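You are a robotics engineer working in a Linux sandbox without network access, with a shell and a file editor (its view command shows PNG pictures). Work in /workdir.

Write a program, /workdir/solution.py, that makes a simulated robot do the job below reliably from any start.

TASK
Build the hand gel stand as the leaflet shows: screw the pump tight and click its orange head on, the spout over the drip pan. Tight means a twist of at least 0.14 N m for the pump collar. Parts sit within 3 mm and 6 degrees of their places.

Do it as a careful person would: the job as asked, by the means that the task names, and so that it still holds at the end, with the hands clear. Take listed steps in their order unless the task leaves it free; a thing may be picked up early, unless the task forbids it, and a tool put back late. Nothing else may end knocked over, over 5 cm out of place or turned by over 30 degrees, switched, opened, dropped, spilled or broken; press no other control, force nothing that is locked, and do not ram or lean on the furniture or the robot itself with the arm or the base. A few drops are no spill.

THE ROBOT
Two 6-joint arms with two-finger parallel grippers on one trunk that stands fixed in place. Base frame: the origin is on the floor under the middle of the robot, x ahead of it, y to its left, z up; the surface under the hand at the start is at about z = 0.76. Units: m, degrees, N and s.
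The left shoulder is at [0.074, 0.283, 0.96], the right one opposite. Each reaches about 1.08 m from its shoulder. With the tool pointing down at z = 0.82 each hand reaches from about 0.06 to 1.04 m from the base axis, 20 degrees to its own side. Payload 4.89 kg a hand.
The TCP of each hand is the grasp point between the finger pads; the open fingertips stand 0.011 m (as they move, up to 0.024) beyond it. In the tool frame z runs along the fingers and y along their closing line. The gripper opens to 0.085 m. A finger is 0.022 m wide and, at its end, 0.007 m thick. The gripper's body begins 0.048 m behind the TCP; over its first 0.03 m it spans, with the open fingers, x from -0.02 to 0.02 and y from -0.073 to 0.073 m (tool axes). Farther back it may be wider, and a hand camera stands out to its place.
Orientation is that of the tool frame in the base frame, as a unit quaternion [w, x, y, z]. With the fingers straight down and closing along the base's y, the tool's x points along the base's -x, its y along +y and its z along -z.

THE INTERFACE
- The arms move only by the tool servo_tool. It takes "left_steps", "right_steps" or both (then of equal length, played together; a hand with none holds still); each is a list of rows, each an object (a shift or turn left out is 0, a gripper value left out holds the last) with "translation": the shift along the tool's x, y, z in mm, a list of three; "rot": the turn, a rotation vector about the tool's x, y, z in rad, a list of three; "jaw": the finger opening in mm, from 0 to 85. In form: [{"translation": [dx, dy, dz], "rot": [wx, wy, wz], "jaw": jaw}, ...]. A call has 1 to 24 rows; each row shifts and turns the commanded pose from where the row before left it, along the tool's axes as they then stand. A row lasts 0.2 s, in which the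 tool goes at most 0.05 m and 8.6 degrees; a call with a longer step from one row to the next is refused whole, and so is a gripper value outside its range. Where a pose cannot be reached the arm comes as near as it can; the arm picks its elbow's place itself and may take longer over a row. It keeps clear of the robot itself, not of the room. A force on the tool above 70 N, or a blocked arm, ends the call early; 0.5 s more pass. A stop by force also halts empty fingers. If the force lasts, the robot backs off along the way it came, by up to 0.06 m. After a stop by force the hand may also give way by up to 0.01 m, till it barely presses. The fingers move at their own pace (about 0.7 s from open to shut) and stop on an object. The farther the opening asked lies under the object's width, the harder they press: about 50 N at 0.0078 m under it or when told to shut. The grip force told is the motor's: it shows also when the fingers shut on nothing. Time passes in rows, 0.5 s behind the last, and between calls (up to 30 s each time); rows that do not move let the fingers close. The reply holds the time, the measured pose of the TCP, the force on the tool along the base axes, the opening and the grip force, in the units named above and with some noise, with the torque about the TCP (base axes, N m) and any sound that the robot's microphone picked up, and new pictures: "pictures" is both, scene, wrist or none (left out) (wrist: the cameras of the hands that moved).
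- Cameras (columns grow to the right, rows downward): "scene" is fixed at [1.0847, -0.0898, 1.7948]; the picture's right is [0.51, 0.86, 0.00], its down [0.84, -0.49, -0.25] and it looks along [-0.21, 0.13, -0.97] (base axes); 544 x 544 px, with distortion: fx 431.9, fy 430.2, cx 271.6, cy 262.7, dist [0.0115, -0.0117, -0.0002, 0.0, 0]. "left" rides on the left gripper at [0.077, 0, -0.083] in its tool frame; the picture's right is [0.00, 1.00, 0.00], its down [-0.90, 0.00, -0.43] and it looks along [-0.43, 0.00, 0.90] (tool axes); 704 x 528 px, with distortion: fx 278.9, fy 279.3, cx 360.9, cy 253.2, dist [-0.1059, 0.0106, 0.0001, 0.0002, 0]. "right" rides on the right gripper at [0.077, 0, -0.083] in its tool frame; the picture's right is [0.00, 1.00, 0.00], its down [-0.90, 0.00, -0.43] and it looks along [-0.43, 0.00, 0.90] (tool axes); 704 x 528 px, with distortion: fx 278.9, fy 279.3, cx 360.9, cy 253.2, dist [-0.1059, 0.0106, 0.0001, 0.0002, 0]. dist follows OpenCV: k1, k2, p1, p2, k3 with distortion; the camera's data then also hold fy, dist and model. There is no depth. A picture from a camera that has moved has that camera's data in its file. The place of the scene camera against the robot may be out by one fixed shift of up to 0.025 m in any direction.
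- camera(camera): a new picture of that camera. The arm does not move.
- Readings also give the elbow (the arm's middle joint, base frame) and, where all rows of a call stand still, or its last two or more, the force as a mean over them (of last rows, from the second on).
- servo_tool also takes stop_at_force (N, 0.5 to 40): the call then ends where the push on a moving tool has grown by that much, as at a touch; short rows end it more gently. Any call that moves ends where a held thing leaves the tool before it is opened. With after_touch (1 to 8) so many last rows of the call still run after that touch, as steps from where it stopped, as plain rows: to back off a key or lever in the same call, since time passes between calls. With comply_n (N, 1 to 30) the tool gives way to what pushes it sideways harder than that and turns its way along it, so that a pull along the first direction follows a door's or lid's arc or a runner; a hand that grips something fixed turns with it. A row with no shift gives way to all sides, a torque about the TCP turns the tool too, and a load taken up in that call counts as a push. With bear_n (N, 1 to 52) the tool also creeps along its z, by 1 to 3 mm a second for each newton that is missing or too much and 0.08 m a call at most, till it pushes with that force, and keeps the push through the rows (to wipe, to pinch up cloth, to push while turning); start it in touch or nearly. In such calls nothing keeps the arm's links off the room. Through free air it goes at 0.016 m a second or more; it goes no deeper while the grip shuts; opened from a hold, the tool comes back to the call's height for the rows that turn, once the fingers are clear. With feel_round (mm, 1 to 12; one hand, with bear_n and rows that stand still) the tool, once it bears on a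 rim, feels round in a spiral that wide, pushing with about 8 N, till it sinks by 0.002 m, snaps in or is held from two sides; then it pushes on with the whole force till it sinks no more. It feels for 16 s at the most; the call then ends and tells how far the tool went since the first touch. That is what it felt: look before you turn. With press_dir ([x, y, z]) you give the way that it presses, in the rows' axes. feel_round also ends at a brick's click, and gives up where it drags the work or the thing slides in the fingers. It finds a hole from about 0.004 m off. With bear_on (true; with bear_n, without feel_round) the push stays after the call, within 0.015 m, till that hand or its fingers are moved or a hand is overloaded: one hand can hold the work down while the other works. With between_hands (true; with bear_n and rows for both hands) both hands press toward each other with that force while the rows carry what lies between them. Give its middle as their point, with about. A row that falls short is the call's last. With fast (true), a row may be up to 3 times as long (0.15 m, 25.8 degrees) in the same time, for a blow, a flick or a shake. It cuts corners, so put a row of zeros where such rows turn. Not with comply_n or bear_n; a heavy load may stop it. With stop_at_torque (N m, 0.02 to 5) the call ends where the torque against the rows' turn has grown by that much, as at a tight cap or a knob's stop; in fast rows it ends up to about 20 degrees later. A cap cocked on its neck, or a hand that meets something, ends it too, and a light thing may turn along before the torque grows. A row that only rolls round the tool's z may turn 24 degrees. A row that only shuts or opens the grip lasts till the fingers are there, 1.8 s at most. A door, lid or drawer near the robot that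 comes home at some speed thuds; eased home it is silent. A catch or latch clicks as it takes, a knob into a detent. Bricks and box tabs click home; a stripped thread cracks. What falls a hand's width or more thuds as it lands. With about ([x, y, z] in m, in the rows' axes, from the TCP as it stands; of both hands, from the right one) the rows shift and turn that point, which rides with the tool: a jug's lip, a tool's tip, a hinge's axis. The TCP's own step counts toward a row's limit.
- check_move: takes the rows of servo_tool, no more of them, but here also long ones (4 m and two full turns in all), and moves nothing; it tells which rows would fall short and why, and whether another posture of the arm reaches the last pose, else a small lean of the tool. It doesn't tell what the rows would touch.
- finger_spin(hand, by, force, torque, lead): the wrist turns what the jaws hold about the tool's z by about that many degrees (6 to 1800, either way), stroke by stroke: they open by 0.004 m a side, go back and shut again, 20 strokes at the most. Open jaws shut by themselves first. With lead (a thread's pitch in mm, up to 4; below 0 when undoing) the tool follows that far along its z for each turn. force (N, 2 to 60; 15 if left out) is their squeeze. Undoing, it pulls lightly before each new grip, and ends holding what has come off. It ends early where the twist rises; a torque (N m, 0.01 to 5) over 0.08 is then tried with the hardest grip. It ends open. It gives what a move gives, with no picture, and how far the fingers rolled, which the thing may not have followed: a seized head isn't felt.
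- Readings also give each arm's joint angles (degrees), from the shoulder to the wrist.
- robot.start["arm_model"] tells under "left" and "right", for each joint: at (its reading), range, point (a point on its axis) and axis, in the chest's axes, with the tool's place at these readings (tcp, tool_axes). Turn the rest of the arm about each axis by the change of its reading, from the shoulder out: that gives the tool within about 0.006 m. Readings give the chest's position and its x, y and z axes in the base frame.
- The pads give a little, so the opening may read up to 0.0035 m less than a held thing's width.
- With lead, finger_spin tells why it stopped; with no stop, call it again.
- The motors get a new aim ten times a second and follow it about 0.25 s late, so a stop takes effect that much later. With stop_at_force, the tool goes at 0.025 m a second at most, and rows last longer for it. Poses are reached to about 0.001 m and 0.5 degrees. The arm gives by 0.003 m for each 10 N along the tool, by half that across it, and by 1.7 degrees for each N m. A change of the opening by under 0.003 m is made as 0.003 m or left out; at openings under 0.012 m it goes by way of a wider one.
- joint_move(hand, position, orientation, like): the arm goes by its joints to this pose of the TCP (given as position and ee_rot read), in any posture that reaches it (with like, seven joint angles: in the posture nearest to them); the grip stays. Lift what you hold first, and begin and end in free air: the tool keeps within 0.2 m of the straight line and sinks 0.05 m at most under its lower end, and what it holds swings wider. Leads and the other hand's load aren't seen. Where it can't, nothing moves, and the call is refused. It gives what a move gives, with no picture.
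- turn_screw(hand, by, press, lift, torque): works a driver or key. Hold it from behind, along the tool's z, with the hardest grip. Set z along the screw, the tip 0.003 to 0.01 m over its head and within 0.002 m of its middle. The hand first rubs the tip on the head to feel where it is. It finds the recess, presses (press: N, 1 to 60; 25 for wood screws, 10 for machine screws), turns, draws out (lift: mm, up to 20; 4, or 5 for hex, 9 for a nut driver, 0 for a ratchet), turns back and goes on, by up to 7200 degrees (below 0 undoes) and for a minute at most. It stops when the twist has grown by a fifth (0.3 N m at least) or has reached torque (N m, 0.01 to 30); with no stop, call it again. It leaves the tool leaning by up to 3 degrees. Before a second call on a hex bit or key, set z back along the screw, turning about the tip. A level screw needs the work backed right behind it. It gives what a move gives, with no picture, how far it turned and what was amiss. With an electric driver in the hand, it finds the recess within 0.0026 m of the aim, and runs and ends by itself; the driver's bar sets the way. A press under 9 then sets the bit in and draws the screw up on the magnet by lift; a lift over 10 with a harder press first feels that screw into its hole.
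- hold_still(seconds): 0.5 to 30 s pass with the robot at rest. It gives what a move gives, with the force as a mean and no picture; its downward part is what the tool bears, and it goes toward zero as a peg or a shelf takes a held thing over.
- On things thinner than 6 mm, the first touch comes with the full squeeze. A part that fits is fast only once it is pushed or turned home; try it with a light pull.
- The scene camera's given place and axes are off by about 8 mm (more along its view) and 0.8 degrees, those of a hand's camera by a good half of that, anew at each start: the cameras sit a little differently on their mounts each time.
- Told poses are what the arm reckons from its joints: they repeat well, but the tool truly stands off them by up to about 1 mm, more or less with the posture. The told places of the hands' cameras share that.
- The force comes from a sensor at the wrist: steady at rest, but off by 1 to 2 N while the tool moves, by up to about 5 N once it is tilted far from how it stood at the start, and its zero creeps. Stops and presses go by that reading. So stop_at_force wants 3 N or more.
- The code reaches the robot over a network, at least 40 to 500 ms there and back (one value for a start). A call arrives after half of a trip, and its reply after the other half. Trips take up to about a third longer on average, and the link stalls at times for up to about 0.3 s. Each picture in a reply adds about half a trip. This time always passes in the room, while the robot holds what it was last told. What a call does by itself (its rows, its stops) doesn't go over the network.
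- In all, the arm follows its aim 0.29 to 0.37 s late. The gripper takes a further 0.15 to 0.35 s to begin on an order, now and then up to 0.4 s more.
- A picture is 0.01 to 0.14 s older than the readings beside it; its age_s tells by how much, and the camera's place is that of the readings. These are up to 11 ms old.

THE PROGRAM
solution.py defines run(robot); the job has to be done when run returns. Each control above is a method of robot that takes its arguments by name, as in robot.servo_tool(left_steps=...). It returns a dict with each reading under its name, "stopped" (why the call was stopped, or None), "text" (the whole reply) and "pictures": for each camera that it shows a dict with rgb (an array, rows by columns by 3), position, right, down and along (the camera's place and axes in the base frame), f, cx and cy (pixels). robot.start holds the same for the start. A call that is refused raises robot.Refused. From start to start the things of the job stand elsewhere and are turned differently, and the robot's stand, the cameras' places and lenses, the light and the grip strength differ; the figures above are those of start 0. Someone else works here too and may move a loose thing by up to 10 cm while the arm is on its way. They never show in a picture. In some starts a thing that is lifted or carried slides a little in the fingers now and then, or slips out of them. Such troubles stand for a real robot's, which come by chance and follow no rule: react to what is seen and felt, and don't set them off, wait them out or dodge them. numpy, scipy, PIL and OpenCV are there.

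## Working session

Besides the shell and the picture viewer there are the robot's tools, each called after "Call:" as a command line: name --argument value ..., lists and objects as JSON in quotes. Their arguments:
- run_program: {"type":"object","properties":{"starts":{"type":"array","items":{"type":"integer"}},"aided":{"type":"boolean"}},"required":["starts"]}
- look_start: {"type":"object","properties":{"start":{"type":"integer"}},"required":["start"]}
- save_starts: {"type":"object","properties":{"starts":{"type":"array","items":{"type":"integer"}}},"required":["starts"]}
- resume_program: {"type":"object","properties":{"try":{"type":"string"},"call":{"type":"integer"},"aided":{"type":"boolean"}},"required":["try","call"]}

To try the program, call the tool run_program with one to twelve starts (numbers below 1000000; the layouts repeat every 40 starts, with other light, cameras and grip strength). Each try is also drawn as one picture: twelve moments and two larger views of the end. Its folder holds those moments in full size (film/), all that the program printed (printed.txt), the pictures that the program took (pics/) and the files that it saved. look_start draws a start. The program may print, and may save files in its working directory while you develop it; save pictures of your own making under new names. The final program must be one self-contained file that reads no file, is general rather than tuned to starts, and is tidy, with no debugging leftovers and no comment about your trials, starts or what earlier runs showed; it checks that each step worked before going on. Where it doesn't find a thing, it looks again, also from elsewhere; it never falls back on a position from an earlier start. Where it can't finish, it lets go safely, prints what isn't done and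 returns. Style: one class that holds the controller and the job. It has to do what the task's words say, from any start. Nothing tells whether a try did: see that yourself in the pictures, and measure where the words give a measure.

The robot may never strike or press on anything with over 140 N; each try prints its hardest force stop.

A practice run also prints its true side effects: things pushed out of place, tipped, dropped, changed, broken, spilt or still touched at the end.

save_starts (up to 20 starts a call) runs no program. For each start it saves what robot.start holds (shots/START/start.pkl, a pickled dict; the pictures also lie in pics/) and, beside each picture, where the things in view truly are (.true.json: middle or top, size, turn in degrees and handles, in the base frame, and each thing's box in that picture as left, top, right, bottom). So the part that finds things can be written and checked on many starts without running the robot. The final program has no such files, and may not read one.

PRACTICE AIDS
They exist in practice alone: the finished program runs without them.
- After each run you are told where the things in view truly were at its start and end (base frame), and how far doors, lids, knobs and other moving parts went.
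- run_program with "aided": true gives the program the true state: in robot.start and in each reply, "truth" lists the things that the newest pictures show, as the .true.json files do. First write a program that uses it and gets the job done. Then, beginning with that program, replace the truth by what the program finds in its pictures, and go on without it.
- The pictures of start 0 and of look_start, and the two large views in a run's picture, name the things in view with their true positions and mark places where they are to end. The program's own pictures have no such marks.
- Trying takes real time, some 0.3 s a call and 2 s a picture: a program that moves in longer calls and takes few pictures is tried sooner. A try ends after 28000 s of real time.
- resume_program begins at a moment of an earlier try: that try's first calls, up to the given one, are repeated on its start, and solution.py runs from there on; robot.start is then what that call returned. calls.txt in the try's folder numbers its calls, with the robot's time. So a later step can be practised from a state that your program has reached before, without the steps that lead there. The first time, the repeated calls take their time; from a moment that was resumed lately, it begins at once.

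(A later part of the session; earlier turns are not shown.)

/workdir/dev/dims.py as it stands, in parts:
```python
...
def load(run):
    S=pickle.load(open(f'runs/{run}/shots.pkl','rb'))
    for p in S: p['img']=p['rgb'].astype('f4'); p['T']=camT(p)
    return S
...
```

```bash
cd /workdir; cat dev/kin.py dev/exlib.py dev/v0.py; cat mk.sh
```

```text
import numpy as np
LO=np.array([-170,-95,2,-66,-170,-175.]); HI=np.array([170,112,164,273,170,175.])
def ik(h,p,R):
    s=1. if h=='right' else -1.
    B=np.array([0.06,-s*0.42,0.96]); z=R[:,2]
    W=p-0.242*z-B; rho=np.hypot(W[0],W[1])
    psi=np.arctan2(W[1],W[0])-np.arcsin(s*0.134/rho)
    u=np.array([np.cos(psi),np.sin(psi),0]); v=np.array([-u[1],u[0],0])
    w=np.cross(z,v); n=np.linalg.norm(w); w/=n
    phi=np.arctan2(-w[2],w@u)
    P=W-0.1*w; a,hh=P@u,P[2]
    c=(a*a+hh*hh-0.425**2-0.392**2)/(2*0.425*0.392)
    if abs(c)>1: return None
    q3=np.arccos(c); q2=np.arctan2(a,hh)-np.arctan2(0.392*np.sin(q3),0.425+0.392*c)
    q5=np.arccos(s*z@v)
    x0=-w; y0=np.cross(z,x0)
    q6=s*np.arctan2(R[:,0]@y0,R[:,0]@x0)
    return np.degrees([s*psi,q2,q3,q2+q3-phi,q5,q6])
def ok(h,p,R):
    q=ik(h,p,R)
    return q is not None and (q>LO+4).all() and (q<HI-4).all() and q[4]>15
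import numpy as np, pickle, time
from scipy.spatial.transform import Rotation as Ro
def Rq(q): return Ro.from_quat([q[1],q[2],q[3],q[0]]).as_matrix()
def unit(v): v=np.array(v,float); return v/np.linalg.norm(v)
def frame(z,x):
    z=unit(z); x=np.array(x,float); x=unit(x-z*(x@z)); return np.c_[x,np.cross(z,x),z]
CAMP=np.array([0.077,0,-0.083]); CAMA=unit([-0.43,0,0.903]); CAMD=unit([-0.903,0,-0.43])
CAMR=np.c_[[0,1,0],CAMD,CAMA]
def view(eye,target,down):
    a=unit(np.array(target)-np.array(eye)); d=np.array(down,float); d=unit(d-a*(a@d))
    R=np.c_[np.cross(d,a),d,a]@CAMR.T
    return np.array(eye)-R@CAMP,R
class X:
    def __init__(s,robot): s.r=robot; s.st=robot.start; s.shots=[]
    def pose(s,h): return np.array(s.st[h+'_position']),Rq(s.st[h+'_ee_rot'])
    def rows(s,h,p,R,jaw=None,step=0.045):
        p0,R0=s.pose(h); w=Ro.from_matrix(R0.T@R).as_rotvec()
        n=max(1,int(np.ceil(max(np.linalg.norm(p-p0)/step,np.linalg.norm(w)/0.145))))
        rows=[]
        for i in range(n):
            Ri=R0@Ro.from_rotvec(w*i/n).as_matrix()
            r={'translation':(Ri.T@(p-p0)/n*1000).tolist(),'rot':(w/n).tolist()}
            if jaw is not None: r['jaw']=jaw
            rows.append(r)
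        return rows
    def go(s,h,p,R=None,jaw=None,step=0.045,**kw):
        p=np.array(p,float)
        if R is None: R=s.pose(h)[1]
        rows=s.rows(h,p,R,jaw,step)
        for i in range(0,len(rows),24):
            s.st=s.r.servo_tool(**{h+'_steps':rows[i:i+24]},**kw)
        p1,R1=s.pose(h)
        print('go',h,p.round(4),'err',((p1-p)*1000).round(1),np.degrees(Ro.from_matrix(R1.T@R).magnitude()).round(2),s.st['stopped'],s.st[h+'_joint angles'],'t',s.st['clock'])
        return s.st
    def shot(s,c,tag=''):
        r=s.r.camera(camera=c); p=r['pictures'][c]; s.shots.append(dict(p,tag=tag,cam=c,st={k:v for k,v in s.st.items() if k not in('pictures','text')},truth=r.get('truth'))); return r
    def save(s,n='shots.pkl'): pickle.dump(s.shots,open(n,'wb'))
import sys; sys.path.insert(0,'/workdir/dev')
from kin import ik, ok
def handpts(p,R):
    P=[[0,y,z] for y in(-.05,.05) for z in(0.012,-.02,-.05)]+[[0,y,z] for y in(-.06,0,.06) for z in(-.07,-.11)]+[[0,0,z] for z in(-.15,-.2,-.25)]+[[0.077,0,-.083],[0.07,0,-.11]]
    return p+np.array(P)@R.T
def clear(p,R,things,m=0.03):
    P=handpts(p,R)
    if P[:,2].min()<0.77+m: return False
    for t in things:
        if 'size' not in t or t['name']=='green parts board': continue
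        c=np.array(t['centre']); top=t['foot_top_z'][1]
        if t['tilt']>30: r=np.linalg.norm(t['size'])/2; d=np.maximum(np.hypot(*(P-c)[:,:2].T)-r,0)
        else:
            a=np.radians(t['yaw']); Q=(P-c)[:,:2]@np.array([[np.cos(a),-np.sin(a)],[np.sin(a),np.cos(a)]])
            d=np.linalg.norm(np.maximum(abs(Q)-np.array(t['size'][:2])/2,0),axis=1)
        if np.hypot(d,np.maximum(P[:,2]-top,0)).min()<m: return False
    return True
def hop(x,h,p,R,z=1.12):
    p0,R0=x.pose(h)
    rows=[]
    def lift(p,R):
        for zz in np.arange(z,p[2],-0.02):
            if ok(h,np.r_[p[:2],zz],R): return np.r_[p[:2],zz]
        return p
    x.go(h,lift(p0,R0),R0)
    q0=ik(h,*x.pose(h)); q1=ik(h,p,R)
    if abs(q0[5]-q1[5])>150:
        pm=(lift(p0,R0)+lift(p,R))/2; pm[0]=min(pm[0],0.75); x.go(h,pm,np.diag([-1,1,-1.]))
    x.go(h,lift(p,R),R); x.go(h,p,R)
    x.st=x.r.servo_tool(**{h+'_steps':[{}]*2})
import numpy as np, cv2
from scipy.spatial.transform import Rotation as Ro
from scipy.ndimage import gaussian_filter1d
def pose(R=np.eye(3),p=(0,0,0)):
    T=np.eye(4);T[:3,:3]=R;T[:3,3]=p;return T
def apply(T,P): return P@T[:3,:3].T+T[:3,3]
inv=np.linalg.inv
def tw(x): return pose(Ro.from_rotvec(x[3:]).as_matrix(),x[:3])
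def Rz(d): return Ro.from_euler('z',d,degrees=True).as_matrix()
# primitive: (round, cut, x0,x1,y0,y1,z0,z1)
def box(x0,x1,y,z0,z1,cut=0): 
    y0,y1=(-y,y) if np.isscalar(y) else y
    return [0,cut,x0,x1,y0,y1,z0,z1]
def cyl(x,r,z0,z1,cut=0): return [1,cut,x-r,x+r,-r,r,z0,z1]
class Shape:
    def __init__(s,prims,like=None,step=0.002):
        A=np.array(prims,float); s.round=A[:,0]==1; s.paint=A[:,0]==2; s.cut=A[:,1]>0; s.lo=A[:,2::2]/1000; s.hi=A[:,3::2]/1000
        s.c=(s.lo+s.hi)/2; s.e=(s.hi-s.lo)/2
        if like is None:
            K=[];U=[];D=[]
            for k in range(len(A)):
                if s.round[k]:
                    a=np.linspace(0,2*np.pi,max(8,int(2*np.pi*s.e[k,0]/step)),endpoint=False)
                    for z in(-1,1):
                        U+=list(np.c_[np.cos(a),np.sin(a),a*0+z]); D+=list(np.c_[-np.sin(a),np.cos(a),a*0])
                else:
                    for ax in range(3):
                        n=int(2*s.e[k,ax]/step)
                        for a in(-1,1):
                            for b in(-1,1):
                                for t in (np.arange(1,n)/max(n,1)*2-1):
                                    U.append(np.roll([t,a,b],ax)); D.append(np.eye(3)[ax])
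                K+=[k]*(len(U)-len(K))
            K=np.array(K);U=np.array(U);D=np.array(D); P=s.c[K]+U*s.e[K]
            a=np.where(s.round[K,None],np.cross(D,[0,0,1]),np.roll(D,1,1)); b=np.cross(D,a)
            n=sum(s.inside(P+1e-4*(i*a+j*b)).astype(int) for i in(-1,1) for j in(-1,1))
            keep=(n%2==1)|(s.paint[K]&(n==2))
            s.K,s.U,s.D=K[keep],U[keep],D[keep]
        else: s.K,s.U,s.D=like.K,like.U,like.D
        s.P=s.c[s.K]+s.U*s.e[s.K]
    def inside(s,P):
        q=(P[:,None]-s.c)/s.e
        m=(abs(q)<1).all(2)&(~s.round|(q[...,0]**2+q[...,1]**2<1))&~s.paint
        return m[:,~s.cut].any(1)&~m[:,s.cut].any(1)
    def blocked(s,eye,P,short=0.0006):
        d=P-eye; L=np.linalg.norm(d,axis=1); d=d/L[:,None]+1e-12
        e=s.e+np.where(s.cut,1e-4,-1e-4)[:,None]
        o=(eye-s.c)/e; v=d[:,None]/e
        a=(-1-o)/v; b=(1-o)/v; t0=np.minimum(a,b).max(2); t1=np.maximum(a,b).min(2)
        A=v[...,0]**2+v[...,1]**2; B=v[...,0]*o[:,0]+v[...,1]*o[:,1]; C=o[:,0]**2+o[:,1]**2-1
        disc=B*B-A*C; r=np.sqrt(np.maximum(disc,0))
        t0=np.where(s.round,np.maximum(t0,(-B-r)/A),t0); t1=np.where(s.round,np.minimum(t1,(-B+r)/A),t1)
        t0=np.maximum(t0,0); t1=np.minimum(t1,(L-short)[:,None])
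        pos=~s.cut&~s.paint
        hit=t1[:,pos]>t0[:,pos]+1e-6
        for k in np.flatnonzero(s.cut): hit&=~((t0[:,[k]]<=t0[:,pos])&(t1[:,[k]]>=t1[:,pos]))
        return hit.any(1)
    def edges(s,eye):
        K,U,D=[s.K],[s.U],[s.D]
        for k in np.flatnonzero(s.round&~s.cut):
            o=(eye-s.c[k])[:2]; r=np.hypot(*o)
            if r>s.e[k,0]*1.2:
                n=int(s.e[k,2]/0.001); t=np.arange(1,n)/max(n,1)*2-1
                for sg in(-1,1):
                    a=np.arctan2(o[1],o[0])+sg*np.arccos(s.e[k,0]/r)
                    K.append(np.full(len(t),k)); U.append(np.c_[t*0+np.cos(a),t*0+np.sin(a),t]); D.append(np.tile([0,0,1.],(len(t),1)))
        K,U,D=map(np.concatenate,(K,U,D)); P=s.c[K]+U*s.e[K]; m=~s.blocked(eye,P)
        return K[m],U[m],D[m],P[m]
def proj(p,Q):
    z=np.maximum(Q[...,2],1e-3); x,y=Q[...,0]/z,Q[...,1]/z; r2=np.minimum(x*x+y*y,4); d=p['dist']; k=1+d[0]*r2+d[1]*r2*r2
    return np.stack([p['f']*(x*k+2*d[2]*x*y+d[3]*(r2+2*x*x))+p['cx'],p['fy']*(y*k+d[2]*(r2+2*y*y)+2*d[3]*x*y)+p['cy']],-1)
def camT(p):
    u,_,vt=np.linalg.svd(np.c_[p['right'],p['down'],p['along']]); return pose(u@vt,p['position'])
def search(img,u,n,L):
    t=np.arange(-L-2,L+2.01,0.5); tg=n[:,::-1]*[1,-1]
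    prof=0
    for o in(-1.5,0,1.5):
        m=(u[:,None]+t[None,:,None]*n[:,None]+o*tg[:,None]).astype('f4'); prof=prof+cv2.remap(img,m,None,cv2.INTER_CUBIC,borderMode=cv2.BORDER_REPLICATE)/3
    g=np.linalg.norm(gaussian_filter1d(prof,1.2,axis=1,order=1),axis=2)*2
    a,b,c=g[:,3:-5],g[:,4:-4],g[:,5:-3]; t=t[4:-4]
    sc=np.where((b>=a)&(b>c),b*np.exp(-0.5*(t/(0.6*L))**2),0); k=sc.argmax(1); i=np.arange(len(u))
    a,b,c=a[i,k],b[i,k],c[i,k]
    return t[k]+0.25*(a-c)/np.minimum(a-2*b+c,-1e-6),np.where(sc[i,k]>0,b,0)
#!/bin/bash
cat dev/exlib.py $1 > solution.py
```

View /workdir/start0/pics/000_scene.png

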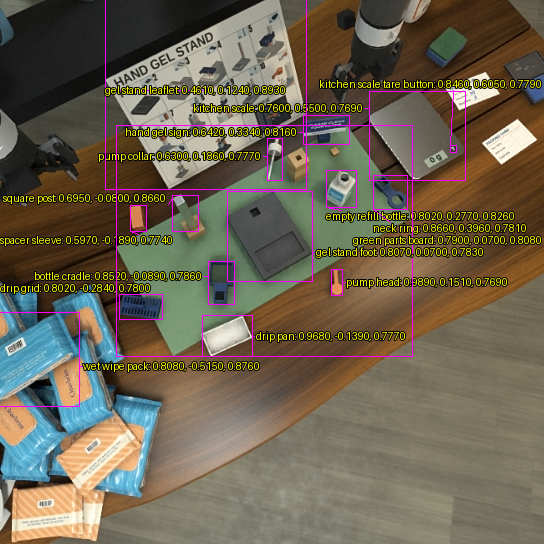

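View /workdir/tmp/leaf.png

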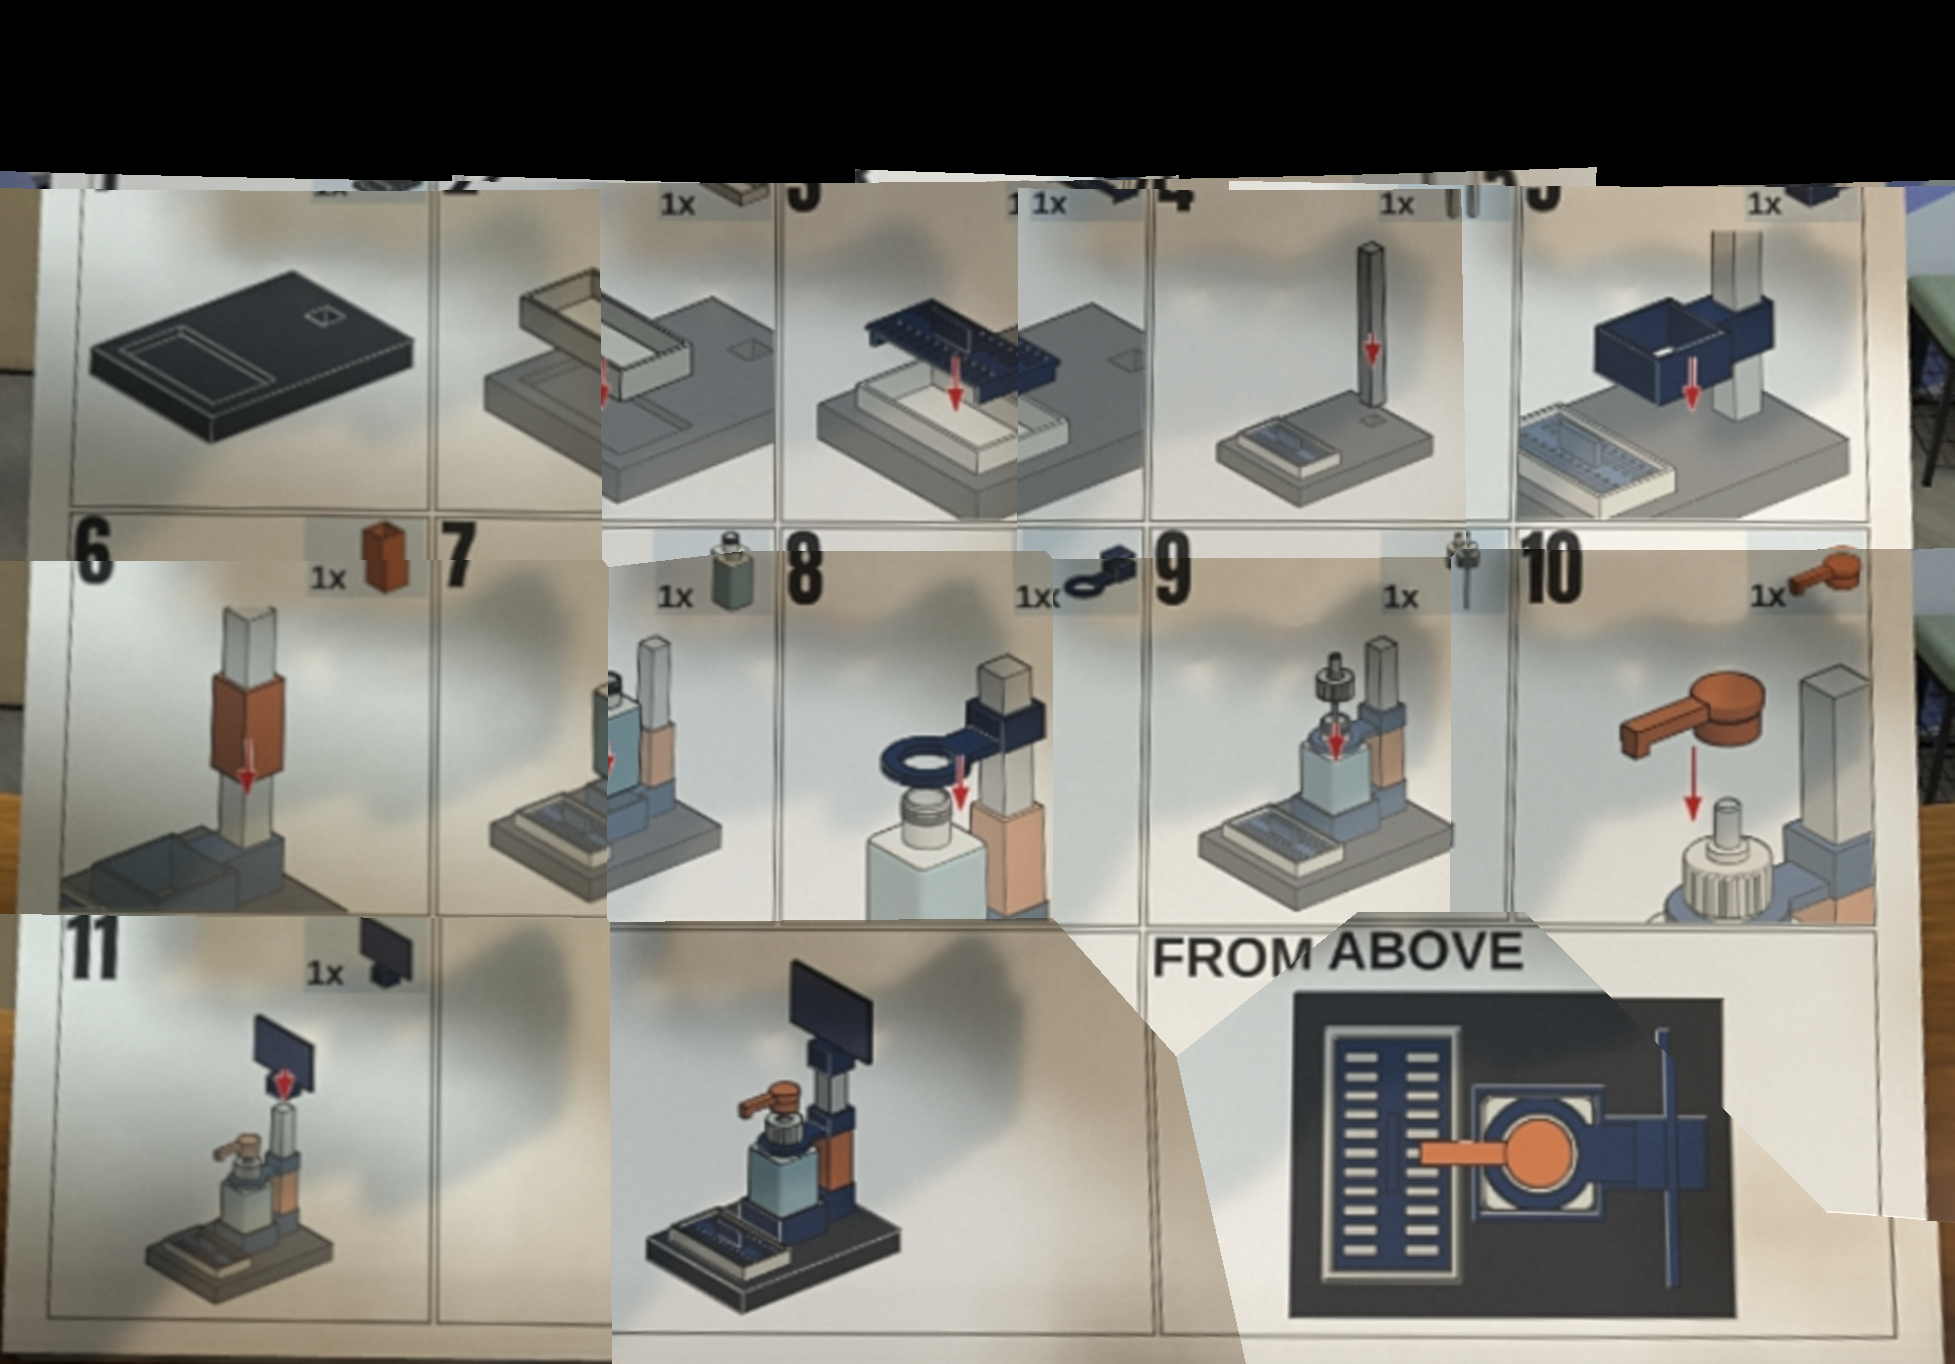

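```bash
cd /workdir; cat tmp/tab.py tmp/mont.py dev/dims2.py dev/col.py; ls shots/0 shots/0/pics; python -c "
import json;d=json.load(open('shots/0/pics/000_scene.true.json'));print(json.dumps(d)[:3000])"
```

```text
import json,pickle,numpy as np,sys
T={}
for s in range(40):
    d={}
    for c in ['scene','left','right']:
        for t in json.load(open(f'shots/{s}/pics/000_{c}.true.json'))['things']: d[t['name']]=t
    T[s]=d
names=sorted({n for s in T for n in T[s]})
if __name__=='__main__':
  print(names)
  for n in sys.argv[1:]:
    print(n)
    for s in T:
        t=T[s].get(n)
        print(' ',s, None if t is None else (t['centre'],t.get('size'),t.get('yaw'),t.get('tilt'),t.get('foot_top_z')))
import sys,cv2,numpy as np
def mont(files,out,cols=2,scale=1.0,crop=None):
    ims=[]
    for f in files:
        im=cv2.imread(f)
        if crop: im=im[crop[1]:crop[3],crop[0]:crop[2]]
        im=cv2.resize(im,None,fx=scale,fy=scale,interpolation=cv2.INTER_CUBIC if scale>1 else cv2.INTER_AREA)
        cv2.putText(im,'/'.join(f.split('/')[-3:]).replace('pics/','').replace('.png',''),(3,14),cv2.FONT_HERSHEY_SIMPLEX,0.45,(0,255,255),1)
        ims.append(im)
    h=max(i.shape[0] for i in ims);w=max(i.shape[1] for i in ims)
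    rows=(len(ims)+cols-1)//cols
    M=np.zeros((rows*h,cols*w,3),np.uint8)
    for k,i in enumerate(ims): M[k//cols*h:k//cols*h+i.shape[0],k%cols*w:k%cols*w+i.shape[1]]=i
    cv2.imwrite(out,M)
if __name__=='__main__':
    import argparse
    p=argparse.ArgumentParser();p.add_argument('files',nargs='+');p.add_argument('-o',default='/workdir/tmp/m.png');p.add_argument('-c',type=int,default=2);p.add_argument('-s',type=float,default=1);p.add_argument('--crop',type=int,nargs=4)
    a=p.parse_args();mont(a.files,a.o,a.c,a.s,a.crop)
from dims import *
poses,cams=pickle.load(open('tmp/fit0.pkl','rb'))
views=[]
for s in (16,7):
    for p in load(f'006_start{s}'): views.append((p,(s,p['tag']),(s,p['cam'])))
names=[k for k in PAR if k not in('b.z','f.y','p.y','g.y','c.y','f.h','o.h','B.h','g.z0','g.t')]; PAR.update({'p.y':51.9,'g.y':47.9,'c.y':27.9})
for s in(16,7):
    poses[s,'board']=pose(Rz(180),[0.71,-0.02,0.76] if s==16 else [0.76,0.03,0.76]); poses[s,'gel stand foot']=poses[s,'board']@pose(p=[-0.05,0,0.011])
views+=[(dict(p),(k[0],'board'),c) for p,k,c in views if any(n in k[1] for n in('foot','post','sign','refill'))]
for k in poses:
    if 'post' in k[1]: poses[k][2,3]=0.771
cams=pickle.load(open('tmp/fit1.pkl','rb'))[1]
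for L,sg in((7,2.5),(5,1.5),(4,0.8),(3,0.6)):
    st=solve(views,poses,cams,['cam','view'],names,L=L,sig=sg,iters=3)
print({k:float(round(v,2)) for k,v in PAR.items()})
for k in cams: print(k,(cams[k][:3,3]*1000).round(1),np.degrees(Ro.from_matrix(cams[k][:3,:3]).as_rotvec()).round(2))
for k in []:
    s=Shape(mk(PAR)[k[1]],SH[k[1]]); m=~s.cut&~s.paint; c=(s.lo[m].min(0)+s.hi[m].max(0))/2
    print(k,np.round(np.mean(st[k]),2),((apply(poses[k],c)-TR[k[0]][k[1]]['centre'])*1000).round(1),Ro.from_matrix(poses[k][:3,:3]).as_euler('xyz',degrees=True).round(1),(poses[k][2,3]*1000).round(1))
dv=np.array([v[0]['dv'] for v in views]); print(dv.std(0)*1000)
json.dump(PAR,open('tmp/par1.json','w')); pickle.dump((poses,cams,dv),open('tmp/fit2.pkl','wb'))
ims=[]
for n in ['drip grid','board']:
    V=[v for v in views if v[1][1]==n and v[1][0]==(7 if 'collar' in n else 16)]
    for p,k,ck in (V[:3] if 'grid' in n else V[3::6][:3]):
        ims.append(draw(p,n,inv(p['T']@cams[ck]@tw(p['dv']))@poses[k],520))
sheet(ims,c=3)
import numpy as np
from kin import ik,ok
def T_(R,p):
    T=np.eye(4);T[:3,:3]=R;T[:3,3]=p;return T
def box(x0,x1,y0,y1,z0,z1): return (np.array([x0+x1,y0+y1,z0+z1])/2000,np.eye(3),np.abs([x1-x0,y1-y0,z1-z0])/2000)
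HAND=[box(-11,11,42,55,-14,12),box(-11,11,-55,-42,-14,12),box(-20,20,-73,73,-80,-14),box(-40,40,-45,45,-290,-78),box(40,100,-22,22,-120,-70)]
def seg(a,b,r):
    z=(b-a);L=np.linalg.norm(z);z=z/L;x=np.cross(z,[0.01,0.02,1]);x/=np.linalg.norm(x)
    return ((a+b)/2,np.c_[x,np.cross(z,x),z],np.array([r,r,L/2+r]))
def body(h,p,R):
    B=[(p+R@c,R@r,e) for c,r,e in HAND]
    s=1. if h=='right' else -1.
    q=np.radians(ik(h,p,R)); psi=s*q[0]; u=np.array([np.cos(psi),np.sin(psi),0]); v=np.array([-u[1],u[0],0]); z=np.array([0,0,1.])
    S=np.array([0.06,-s*.42,.96]); E=S+.425*(u*np.sin(q[1])+z*np.cos(q[1])); F=E+.392*(u*np.sin(q[1]+q[2])+z*np.cos(q[1]+q[2]))
    P=F+s*.134*v; W=p-.242*R[:,2]
    return B+[seg(E,F,.048),seg(F,P,.045),seg(P,W,.045),seg(S+s*.138*v,E+s*.138*v,.06)]
def gap(A,B):
    ca,Ra,ea=[np.array(k) for k in zip(*A)]; cb,Rb,eb=[np.array(k) for k in zip(*B)]
    a=np.broadcast_to(Ra.transpose(0,2,1)[:,None],(len(A),len(B),3,3)); b=np.broadcast_to(Rb.transpose(0,2,1)[None],a.shape)
    c=np.cross(a[:,:,:,None],b[:,:,None]).reshape(len(A),len(B),9,3); c=c/np.maximum(np.linalg.norm(c,axis=-1,keepdims=True),1e-6)
    ax=np.concatenate([a,b,c],2)
    d=abs(np.einsum('abkj,abj->abk',ax,ca[:,None]-cb[None]))-np.einsum('abki,ai->abk',abs(np.einsum('abkj,abij->abki',ax,a)),ea)-np.einsum('abki,bi->abk',abs(np.einsum('abkj,abij->abki',ax,b)),eb)
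    return d.max(2).min()
def Rz(d):
    a=np.radians(d);return np.array([[np.cos(a),-np.sin(a),0],[np.sin(a),np.cos(a),0],[0,0,1]])
def world(things):
    W=[box(0,1400,-1000,1000,700,771)]
    D={t['name']:t for t in things}
    for t in things:
        if 'size' not in t or 'board' in t['name']: continue
        c=np.array(t['centre']); z0,z1=t['foot_top_z']; c[2]=(z0+z1)/2; e=np.array(t['size'])/2
        if t['tilt']>30 and t['tilt']<150: e[:2]=e.max()
        e[2]=(z1-z0)/2; W.append((c,Rz(t['yaw']),e))
    p=D['square post']; R=Rz(p['yaw']); c=np.array(p['centre']); c[2]=0.8
    W+= [(c+R@[0.3,0,0],R,np.array([.02,.02,.06])),(c+R@[-0.5,-.1,0],R,np.array([.22,.3,.12]))]
    if 'gel stand leaflet' not in D: W.append((c+R@[0.2,.24,0.09],R,np.array([.35,.12,.14])))
    return W
shots/0:
pics
start.pkl

shots/0/pics:
000_left.json
000_left.png
000_left.true.json
000_right.json
000_right.png
000_right.true.json
000_scene.json
000_scene.png
000_scene.true.json
{"time_s": 0.0, "things": [{"name": "drip pan", "centre": [0.968, -0.139, 0.777], "size": [0.104, 0.056, 0.021], "yaw": -96.0, "tilt": 12, "foot_top_z": [0.76, 0.794], "box": [202, 315, 252, 356]}, {"name": "drip grid", "centre": [0.802, -0.284, 0.78], "size": [0.096, 0.048, 0.029], "yaw": -129.0, "tilt": 7, "foot_top_z": [0.76, 0.8], "box": [119, 294, 162, 319]}, {"name": "square post", "centre": [0.695, -0.08, 0.866], "size": [0.02, 0.02, 0.19], "yaw": 90.0, "tilt": 0, "foot_top_z": [0.771, 0.961], "box": [172, 195, 198, 231]}, {"name": "bottle cradle", "centre": [0.852, -0.089, 0.786], "size": [0.056, 0.099, 0.03], "yaw": -122.0, "tilt": 0, "foot_top_z": [0.771, 0.801], "box": [208, 261, 234, 304]}, {"name": "spacer sleeve", "centre": [0.597, -0.189, 0.774], "size": [0.028, 0.028, 0.056], "yaw": -108.0, "tilt":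 90, "foot_top_z": [0.76, 0.788], "box": [130, 205, 146, 231]}, {"name": "empty refill bottle", "centre": [0.802, 0.277, 0.826], "size": [0.048, 0.048, 0.111], "yaw": -63.0, "tilt": 0, "foot_top_z": [0.771, 0.882], "box": [326, 170, 356, 207]}, {"name": "neck ring", "centre": [0.866, 0.396, 0.781], "size": [0.048, 0.095, 0.02], "yaw": 100.0, "tilt": 0, "foot_top_z": [0.771, 0.791], "box": [373, 175, 407, 209]}, {"name": "hand gel sign", "centre": [0.642, 0.334, 0.816], "size": [0.11, 0.03, 0.09], "yaw": -113.0, "tilt": 0, "foot_top_z": [0.771, 0.86], "box": [303, 115, 349, 144]}, {"name": "pump collar", "centre": [0.63, 0.186, 0.777], "size": [0.034, 0.034, 0.121], "yaw": -42.0, "tilt": 90, "foot_top_z": [0.76, 0.794], "box": [267, 138, 282, 180]}, {"name": "pump head", "centre": [0.989, 0.151, 0.769], "size": [0.029, 0.064, 0.019], "yaw": -119.0, "tilt": 0, "foot_top_z": [0.76, 0.779], "box": [331, 269, 342, 295]}, {"name": "kitchen scale", "centre": [0.76, 0.55, 0.769], "size": [0.17, 0.22, 0.018], "yaw": 90.0, "tilt": 0, "foot_top_z": [0.76, 0.778], "box": [369, 91, 465, 180]}, {"name": "gel stand leaflet", "centre": [0.461, 0.124, 0.893], "size": [0.42, 0.193, 0.265], "yaw": 91.0, "tilt": 0, "foot_top_z": [0.76, 1.025], "box": [105, -6, 306, 189]}, {"name": "green parts board", "centre": [0.79, 0.07, 0.808], "size": [0.68, 0.31, 0.097], "yaw": 90.0, "tilt": 0, "foot_top_z": [0.76, 0.857], "box": [116, 125, 412, 356]}, {"name": "kitchen scale tare button", "centre": [0.846, 0.605, 0.779], "handles": [[0.846, 0.605, 0.781]], "moves": "slides", "axis": [0.0, 0.0, -1.0], "now": -0.0, "shut_open": [0.0, 0.002], "box": [450, 145, 456, 152]}, {"name": "wet wipe pack", "centre": [0.808, -0.515, 0.876], "size": [0.192, 0.1, 0.05], "yaw": 93.0, "tilt": 175, "foot_top_z": [0.846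, 0.907], "box": [-13, 312, 79, 406]}, {"name": "gel stand foot", "centre": [0.807, 0.07, 0.783], "size": [0.136, 0.186, 0.024], "yaw": 90.0, "tilt": 0, "foot_top_z": [0.771, 0.795], "box": [227, 191, 312, 281]}]}
```

```bash
cd /workdir; cat dev/dims.py | head -60; cat tmp/par1.json; python tmp/mont.py runs/006_start16/pics/0{05,20,35,50}_*.png -c 2 -o tmp/m.png; ls runs/006_start16/pics | head -20; ls runs/006_start16
```

```text
import sys,pickle,json; sys.path[:0]=['/workdir/dev','/workdir/tmp']
from v0 import *; from tab import T as TR
def cy(x,y,r,z0,z1): return [1,0,x-r,x+r,y-r,y+r,z0,z1]
def models(d):
  w,r=d('b.w',24),d('b.r',5)
  return {
 'gel stand foot':[box(d('f.x0',-26),d('f.x1',160),d('f.y',67.9),d('f.z',1),d('f.h',24)),box(-d('f.hole',10.4),d('f.hole'),d('f.hole'),d('f.hz',4),d('f.h'),1),box(d('f.p0',88.7),d('f.p1',147.3),d('f.py',53),d('f.pz',16),d('f.h'),1)],
 'drip pan':[box(-d('p.x',28),d('p.x'),d('p.y',52),0,d('p.h',21)),box(-d('p.ix',25.5),d('p.ix'),d('p.iy',49.5),d('p.z',3),d('p.h'),1)],
 'drip grid':[box(-d('g.x',24),d('g.x'),d('g.y',48),d('g.z0',10),d('g.z0')+d('g.t',3)),box(-d('g.fx',2),d('g.fx'),d('g.fy',16),d('g.z0')+d('g.t'),d('g.h',29))]+[box(-d('g.rx',22),d('g.rx'),sorted((s*d('g.r0',43),s*d('g.r1',46))),0,d('g.z0')) for s in(-1,1)]
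     +[box(*sorted((s*d('g.s0',6),s*d('g.s1',19))),(i*d('g.pitch',8)-d('g.sw',1.8),i*d('g.pitch')+d('g.sw')),d('g.z0'),d('g.z0')+d('g.t'),1) for s in(-1,1) for i in range(-5,6)],
 'square post':[box(-d('o.w',10),d('o.w'),d('o.w'),30,d('o.h',190))],
 'bottle cradle':[box(-d('c.s',15),d('c.b0',28)+1,d('c.s'),0,d('c.h',30)),box(d('c.b0'),d('c.b1',84),d('c.y',28),0,d('c.h')),box(-d('c.i',10.5),d('c.i'),d('c.i'),0,d('c.h'),1),box(d('c.i0',31),d('c.i1',81),d('c.iy',25),0,d('c.h'),1)],
 'spacer sleeve':[box(-d('s.o',14),d('s.o'),d('s.o'),0,d('s.h',56)),box(-d('s.i',10.5),d('s.i'),d('s.i'),0,d('s.h'),1)],
 'empty refill bottle':[box(-w,w,w-r,d('b.z',1),d('b.h',86)),box(r-w,w-r,w,d('b.z'),d('b.h'))]+[cy(i*(w-r),j*(w-r),r,d('b.z'),d('b.h')) for i in(-1,1) for j in(-1,1)]+[cyl(0,d('b.n0',12),80,100),cyl(0,d('b.n',13),d('b.nz',99),d('b.t',110)),cyl(0,d('b.i',10),20,d('b.t',110),1),[2,0,-d('b.lx',19),d('b.lx'),-w,w,d('b.l0',34),d('b.l1',77)],[2,0,-w,w,-d('b.lx'),d('b.lx'),d('b.l0'),d('b.l1')]],
 'neck ring':[box(-d('r.s',15),d('r.s'),d('r.s'),0,d('r.h',20)),box(d('r.s'),40,d('r.y',12),0,d('r.t',5.5)),cyl(d('r.x',56),d('r.o',24),0,d('r.t')),box(-d('r.i',10.5),d('r.i'),d('r.i'),0,d('r.h'),1),cyl(d('r.x'),d('r.r',14),0,d('r.t'),1)],
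 'pump collar':[cyl(0,d('u.r',17),0,d('u.h',18.7)),cyl(0,d('u.r2',8),d('u.h'),d('u.h2',23)),cyl(0,d('u.s',5),d('u.h2'),d('u.t',40)),cyl(0,d('u.tr',2.5),d('u.b',-79),0)],
 'pump head':[cyl(0,d('h.r0',13),0,d('h.z',12)),cyl(0,d('h.r',14.3),d('h.z',12),d('h.h',18.5)),box(10,d('h.x',49.5),d('h.y',4.5),d('h.s0',12),d('h.s1',17.5)),box(d('h.n0',43),d('h.n1',49),d('h.ny',3.5),d('h.nz',7.5),d('h.s0'))],
 'hand gel sign':[box(-d('n.s',15),d('n.s'),d('n.s'),0,d('n.h',25.5)),box(-d('n.t',2.5),d('n.t'),d('n.y',55),d('n.h'),d('n.H',89)),[2,0,-d('n.t'),d('n.t'),-d('n.y'),d('n.y'),d('n.h'),d('n.band',42)]],
 'board':[box(-d('B.x',155),d('B.x'),d('B.y',340),0,d('B.h',10.5)),box(d('B.a0',-117),d('B.a1',-73),(d('B.a2',-172),d('B.a3',-128)),d('B.h'),d('B.az',37)),
    box(d('B.b0',-116),d('B.b1',-76),(d('B.b2',132),d('B.b3',172)),d('B.h'),d('B.bz',97)),box(d('B.c0',-102),d('B.c1',-90),(d('B.c2',146),d('B.c3',158)),30,d('B.bz'),1),box(d('B.d0',-104),d('B.d1',-86),(d('B.d2',256),d('B.d3',274)),d('B.h'),d('B.dz',23))],
  }
PAR={}
def mk(P):
    def d(n,v=None):
        if n not in P: P[n]=v
        return P[n]
    return models(d)
import os
if os.path.exists('tmp/par.json'): PAR.update(json.load(open('tmp/par.json')))
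M0=mk(PAR)
SH={n:Shape(p) for n,p in M0.items()}
def truepose(n,t,flip=0,tiltdir=0):
    s=SH[n]; m=~s.cut&~s.paint; c=(s.lo[m].min(0)+s.hi[m].max(0))/2
    R=Rz(t['yaw']-90)
    if t['tilt']>0: a=np.radians(tiltdir); R=Ro.from_rotvec(R@[np.cos(a),np.sin(a),0]*np.radians(t['tilt'])).as_matrix()@R
    return pose(R,np.array(t['centre'])-R@c)
def corr(p,sh,Tco,L):
    K,U,D,P=sh.edges(inv(Tco)[:3,3]); u=proj(p,apply(Tco,P)); v=proj(p,apply(Tco,P+D*1e-3))-u; l=np.linalg.norm(v,axis=1)
    m=(u>6).all(1)&(u[:,0]<698)&(u[:,1]<300)&(l>0.3)
    if not m.any(): return None
    n=(v/l[:,None])[m][:,::-1]*[1,-1]; t,g=search(p['img'],u[m],n,L)
    return K[m],U[m],n,u[m]+t[:,None]*n,np.minimum(g/6,1)*np.minimum(l[m]/2,1)
def load(run):
    S=pickle.load(open(f'runs/{run}/shots.pkl','rb'))
    for p in S: p['img']=p['rgb'].astype('f4'); p['T']=camT(p)
    return S
def solve(views,poses,cams,free,names=(),L=4,sig=0.5,iters=1,intr=None):
  for it in range(iters):
    sh={n:Shape(pr,SH[n]) for n,pr in mk(PAR).items()}
    keys=[('o',k) for k in poses]+([('c',k) for k in cams] if 'cam' in free else [])+([('v',i) for i in range(len(views))] if 'view' in free else [])
    off={k:6*i for i,k in enumerate(keys)}; N=6*len(keys); H=np.zeros((N+len(names),)*2); g=np.zeros(len(H)); dsh=[]
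    for nm in names:
        Q=dict(PAR); Q[nm]+=0.05; dsh.append({n:Shape(pr,SH[n]) for n,pr in mk(Q).items()})
    st={}
    for i,(p,ok_,ck) in enumerate(views):
        n=ok_[1]; C=p['T']@cams[ck]@tw(p.get('dv',np.zeros(6))); Tco=inv(C)@poses[ok_]; c=corr(p,sh[n],Tco,L)
        if c is None: continue
        K,U,nn,uu,w=c; P=sh[n].c[K]+U*sh[n].e[K]
        f=lambda T,P=P:((proj(p,apply(T,P))-uu)*nn).sum(1)
        r=f(Tco); J=[];I=[]
{"b.w": 23.961687969257937, "b.r": 4.667786217733331, "f.x0": -26.081440788217677, "f.x1": 159.94388151084328, "f.y": 67.9, "f.z": 2.211981834835868, "f.h": 24, "f.hole": 10.514967246850267, "f.hz": 4.649327907052376, "f.p0": 88.62639952614789, "f.p1": 147.227491150497, "f.py": 53.21261463645616, "f.pz": 15.533252541263616, "p.x": 27.90222209099248, "p.y": 51.9, "p.h": 20.167228112337956, "p.ix": 25.236197633582087, "p.iy": 49.209913138437734, "p.z": 3.4163765453577497, "g.x": 23.95006980999139, "g.y": 47.9, "g.z0": 10, "g.t": 3, "g.fx": 1.9978317678074102, "g.fy": 15.455141262378989, "g.h": 28.56015409300158, "g.rx": 22.058220363240043, "g.r0": 43.689842465678055, "g.r1": 46.13214360444369, "g.s0": 5.992831212508533, "g.s1": 18.992122382115223, "g.pitch": 8.000792401233774, "g.sw": 1.9880576705511803, "o.w": 9.739753459918282, "o.h": 190, "c.s": 14.818982134853066, "c.b0": 28.236526334446612, "c.h": 29.38787165086558, "c.b1": 83.77098370881518, "c.y": 27.9, "c.i": 10.494109907562335, "c.i0": 31.026638868511206, "c.i1": 81.01999764426995, "c.iy": 24.9894641404511, "s.o": 13.625162819381574, "s.h": 55.82417184803512, "s.i": 10.508869032099566, "b.z": 1, "b.h": 80.40973057457839, "b.n0": 13.067608011690602, "b.n": 13.467459533513406, "b.nz": 97.8067395720255, "b.t": 107.31314836641666, "b.i": 9.770788614727579, "b.lx": 19.235320776762222,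 "b.l0": 29.538200292659262, "b.l1": 74.40107166181457, "r.s": 14.773818078111518, "r.h": 19.499232013934456, "r.y": 11.943779265914998, "r.t": 5.620472720541515, "r.x": 56.02593949744763, "r.o": 23.967752192639317, "r.i": 10.588476251623595, "r.r": 14.288935579853819, "u.r": 16.866611912526704, "u.h": 18.810677761076484, "u.r2": 7.779051985476482, "u.h2": 23.289996368500233, "u.s": 4.971346195182949, "u.t": 40.43634418227468, "u.tr": 2.4884367387718442, "u.b": -79.32470492051905, "h.r0": 12.994003779898556, "h.z": 11.63979605691887, "h.r": 14.21315030640566, "h.h": 18.363774421800976, "h.x": 49.50119009404057, "h.y": 4.569571058428156, "h.s0": 12.364040743500887, "h.s1": 17.529232252115076, "h.n0": 43.546717016639455, "h.n1": 49.676056152393514, "h.ny": 3.504947346894232, "h.nz": 7.159596638582151, "n.s": 14.8615220524784, "n.h": 25.611569078818615, "n.t": 2.471698965463608, "n.y": 54.67184959947075, "n.H": 88.83880107865706, "n.band": 41.235500391468946, "B.x": 154.2911828444351, "B.y": 339.30863424639693, "B.h": 10.5, "B.a0": -117.02739478866677, "B.a1": -73.0919868521748, "B.a2": -171.9794356925701, "B.a3": -128.3302207165938, "B.az": 40.20631907220168, "B.b0": -115.08589665709451, "B.b1": -75.36755584783546, "B.b2": 129.95251952650062, "B.b3": 169.6446649797371, "B.bz": 96.52808720734535, "B.c0": -101.39607733688932, "B.c1": -89.12745851698136, "B.c2": 143.73615456238412, "B.c3": 155.81491876256757, "B.d0": -104.30265607518847, "B.d1": -85.9012259642581, "B.d2": 255.98267808851574, "B.d3": 273.83250095827344, "B.dz": 24.07602049404721}000_left.json
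000_left.png
000_right.json
000_right.png
000_scene.json
000_scene.png
007_left.json
007_left.png
011_left.json
011_left.png
013_left.json
013_left.png
016_left.json
016_left.png
018_left.json
018_left.png
022_left.json
022_left.png
026_left.json
026_left.png
calls.txt
film
film.png
pics
printed.txt
shots.pkl
solution.py[ WARN:0@0.013] global loadsave.cpp:275 findDecoder imread_('runs/006_start16/pics/005_*.png'): can't open/read file: check file path/integrity
Traceback (most recent call last):
  File "/workdir/tmp/mont.py", line 18, in <module>
    a=p.parse_args();mont(a.files,a.o,a.c,a.s,a.crop)
                     ~~~~^^^^^^^^^^^^^^^^^^^^^^^^^^^^
  File "/workdir/tmp/mont.py", line 7, in mont
    im=cv2.resize(im,None,fx=scale,fy=scale,interpolation=cv2.INTER_CUBIC if scale>1 else cv2.INTER_AREA)
cv2.error: OpenCV(4.12.0) /io/opencv/modules/imgproc/src/resize.cpp:4208: error: (-215:Assertion failed) !ssize.empty() in function 'resize'
```

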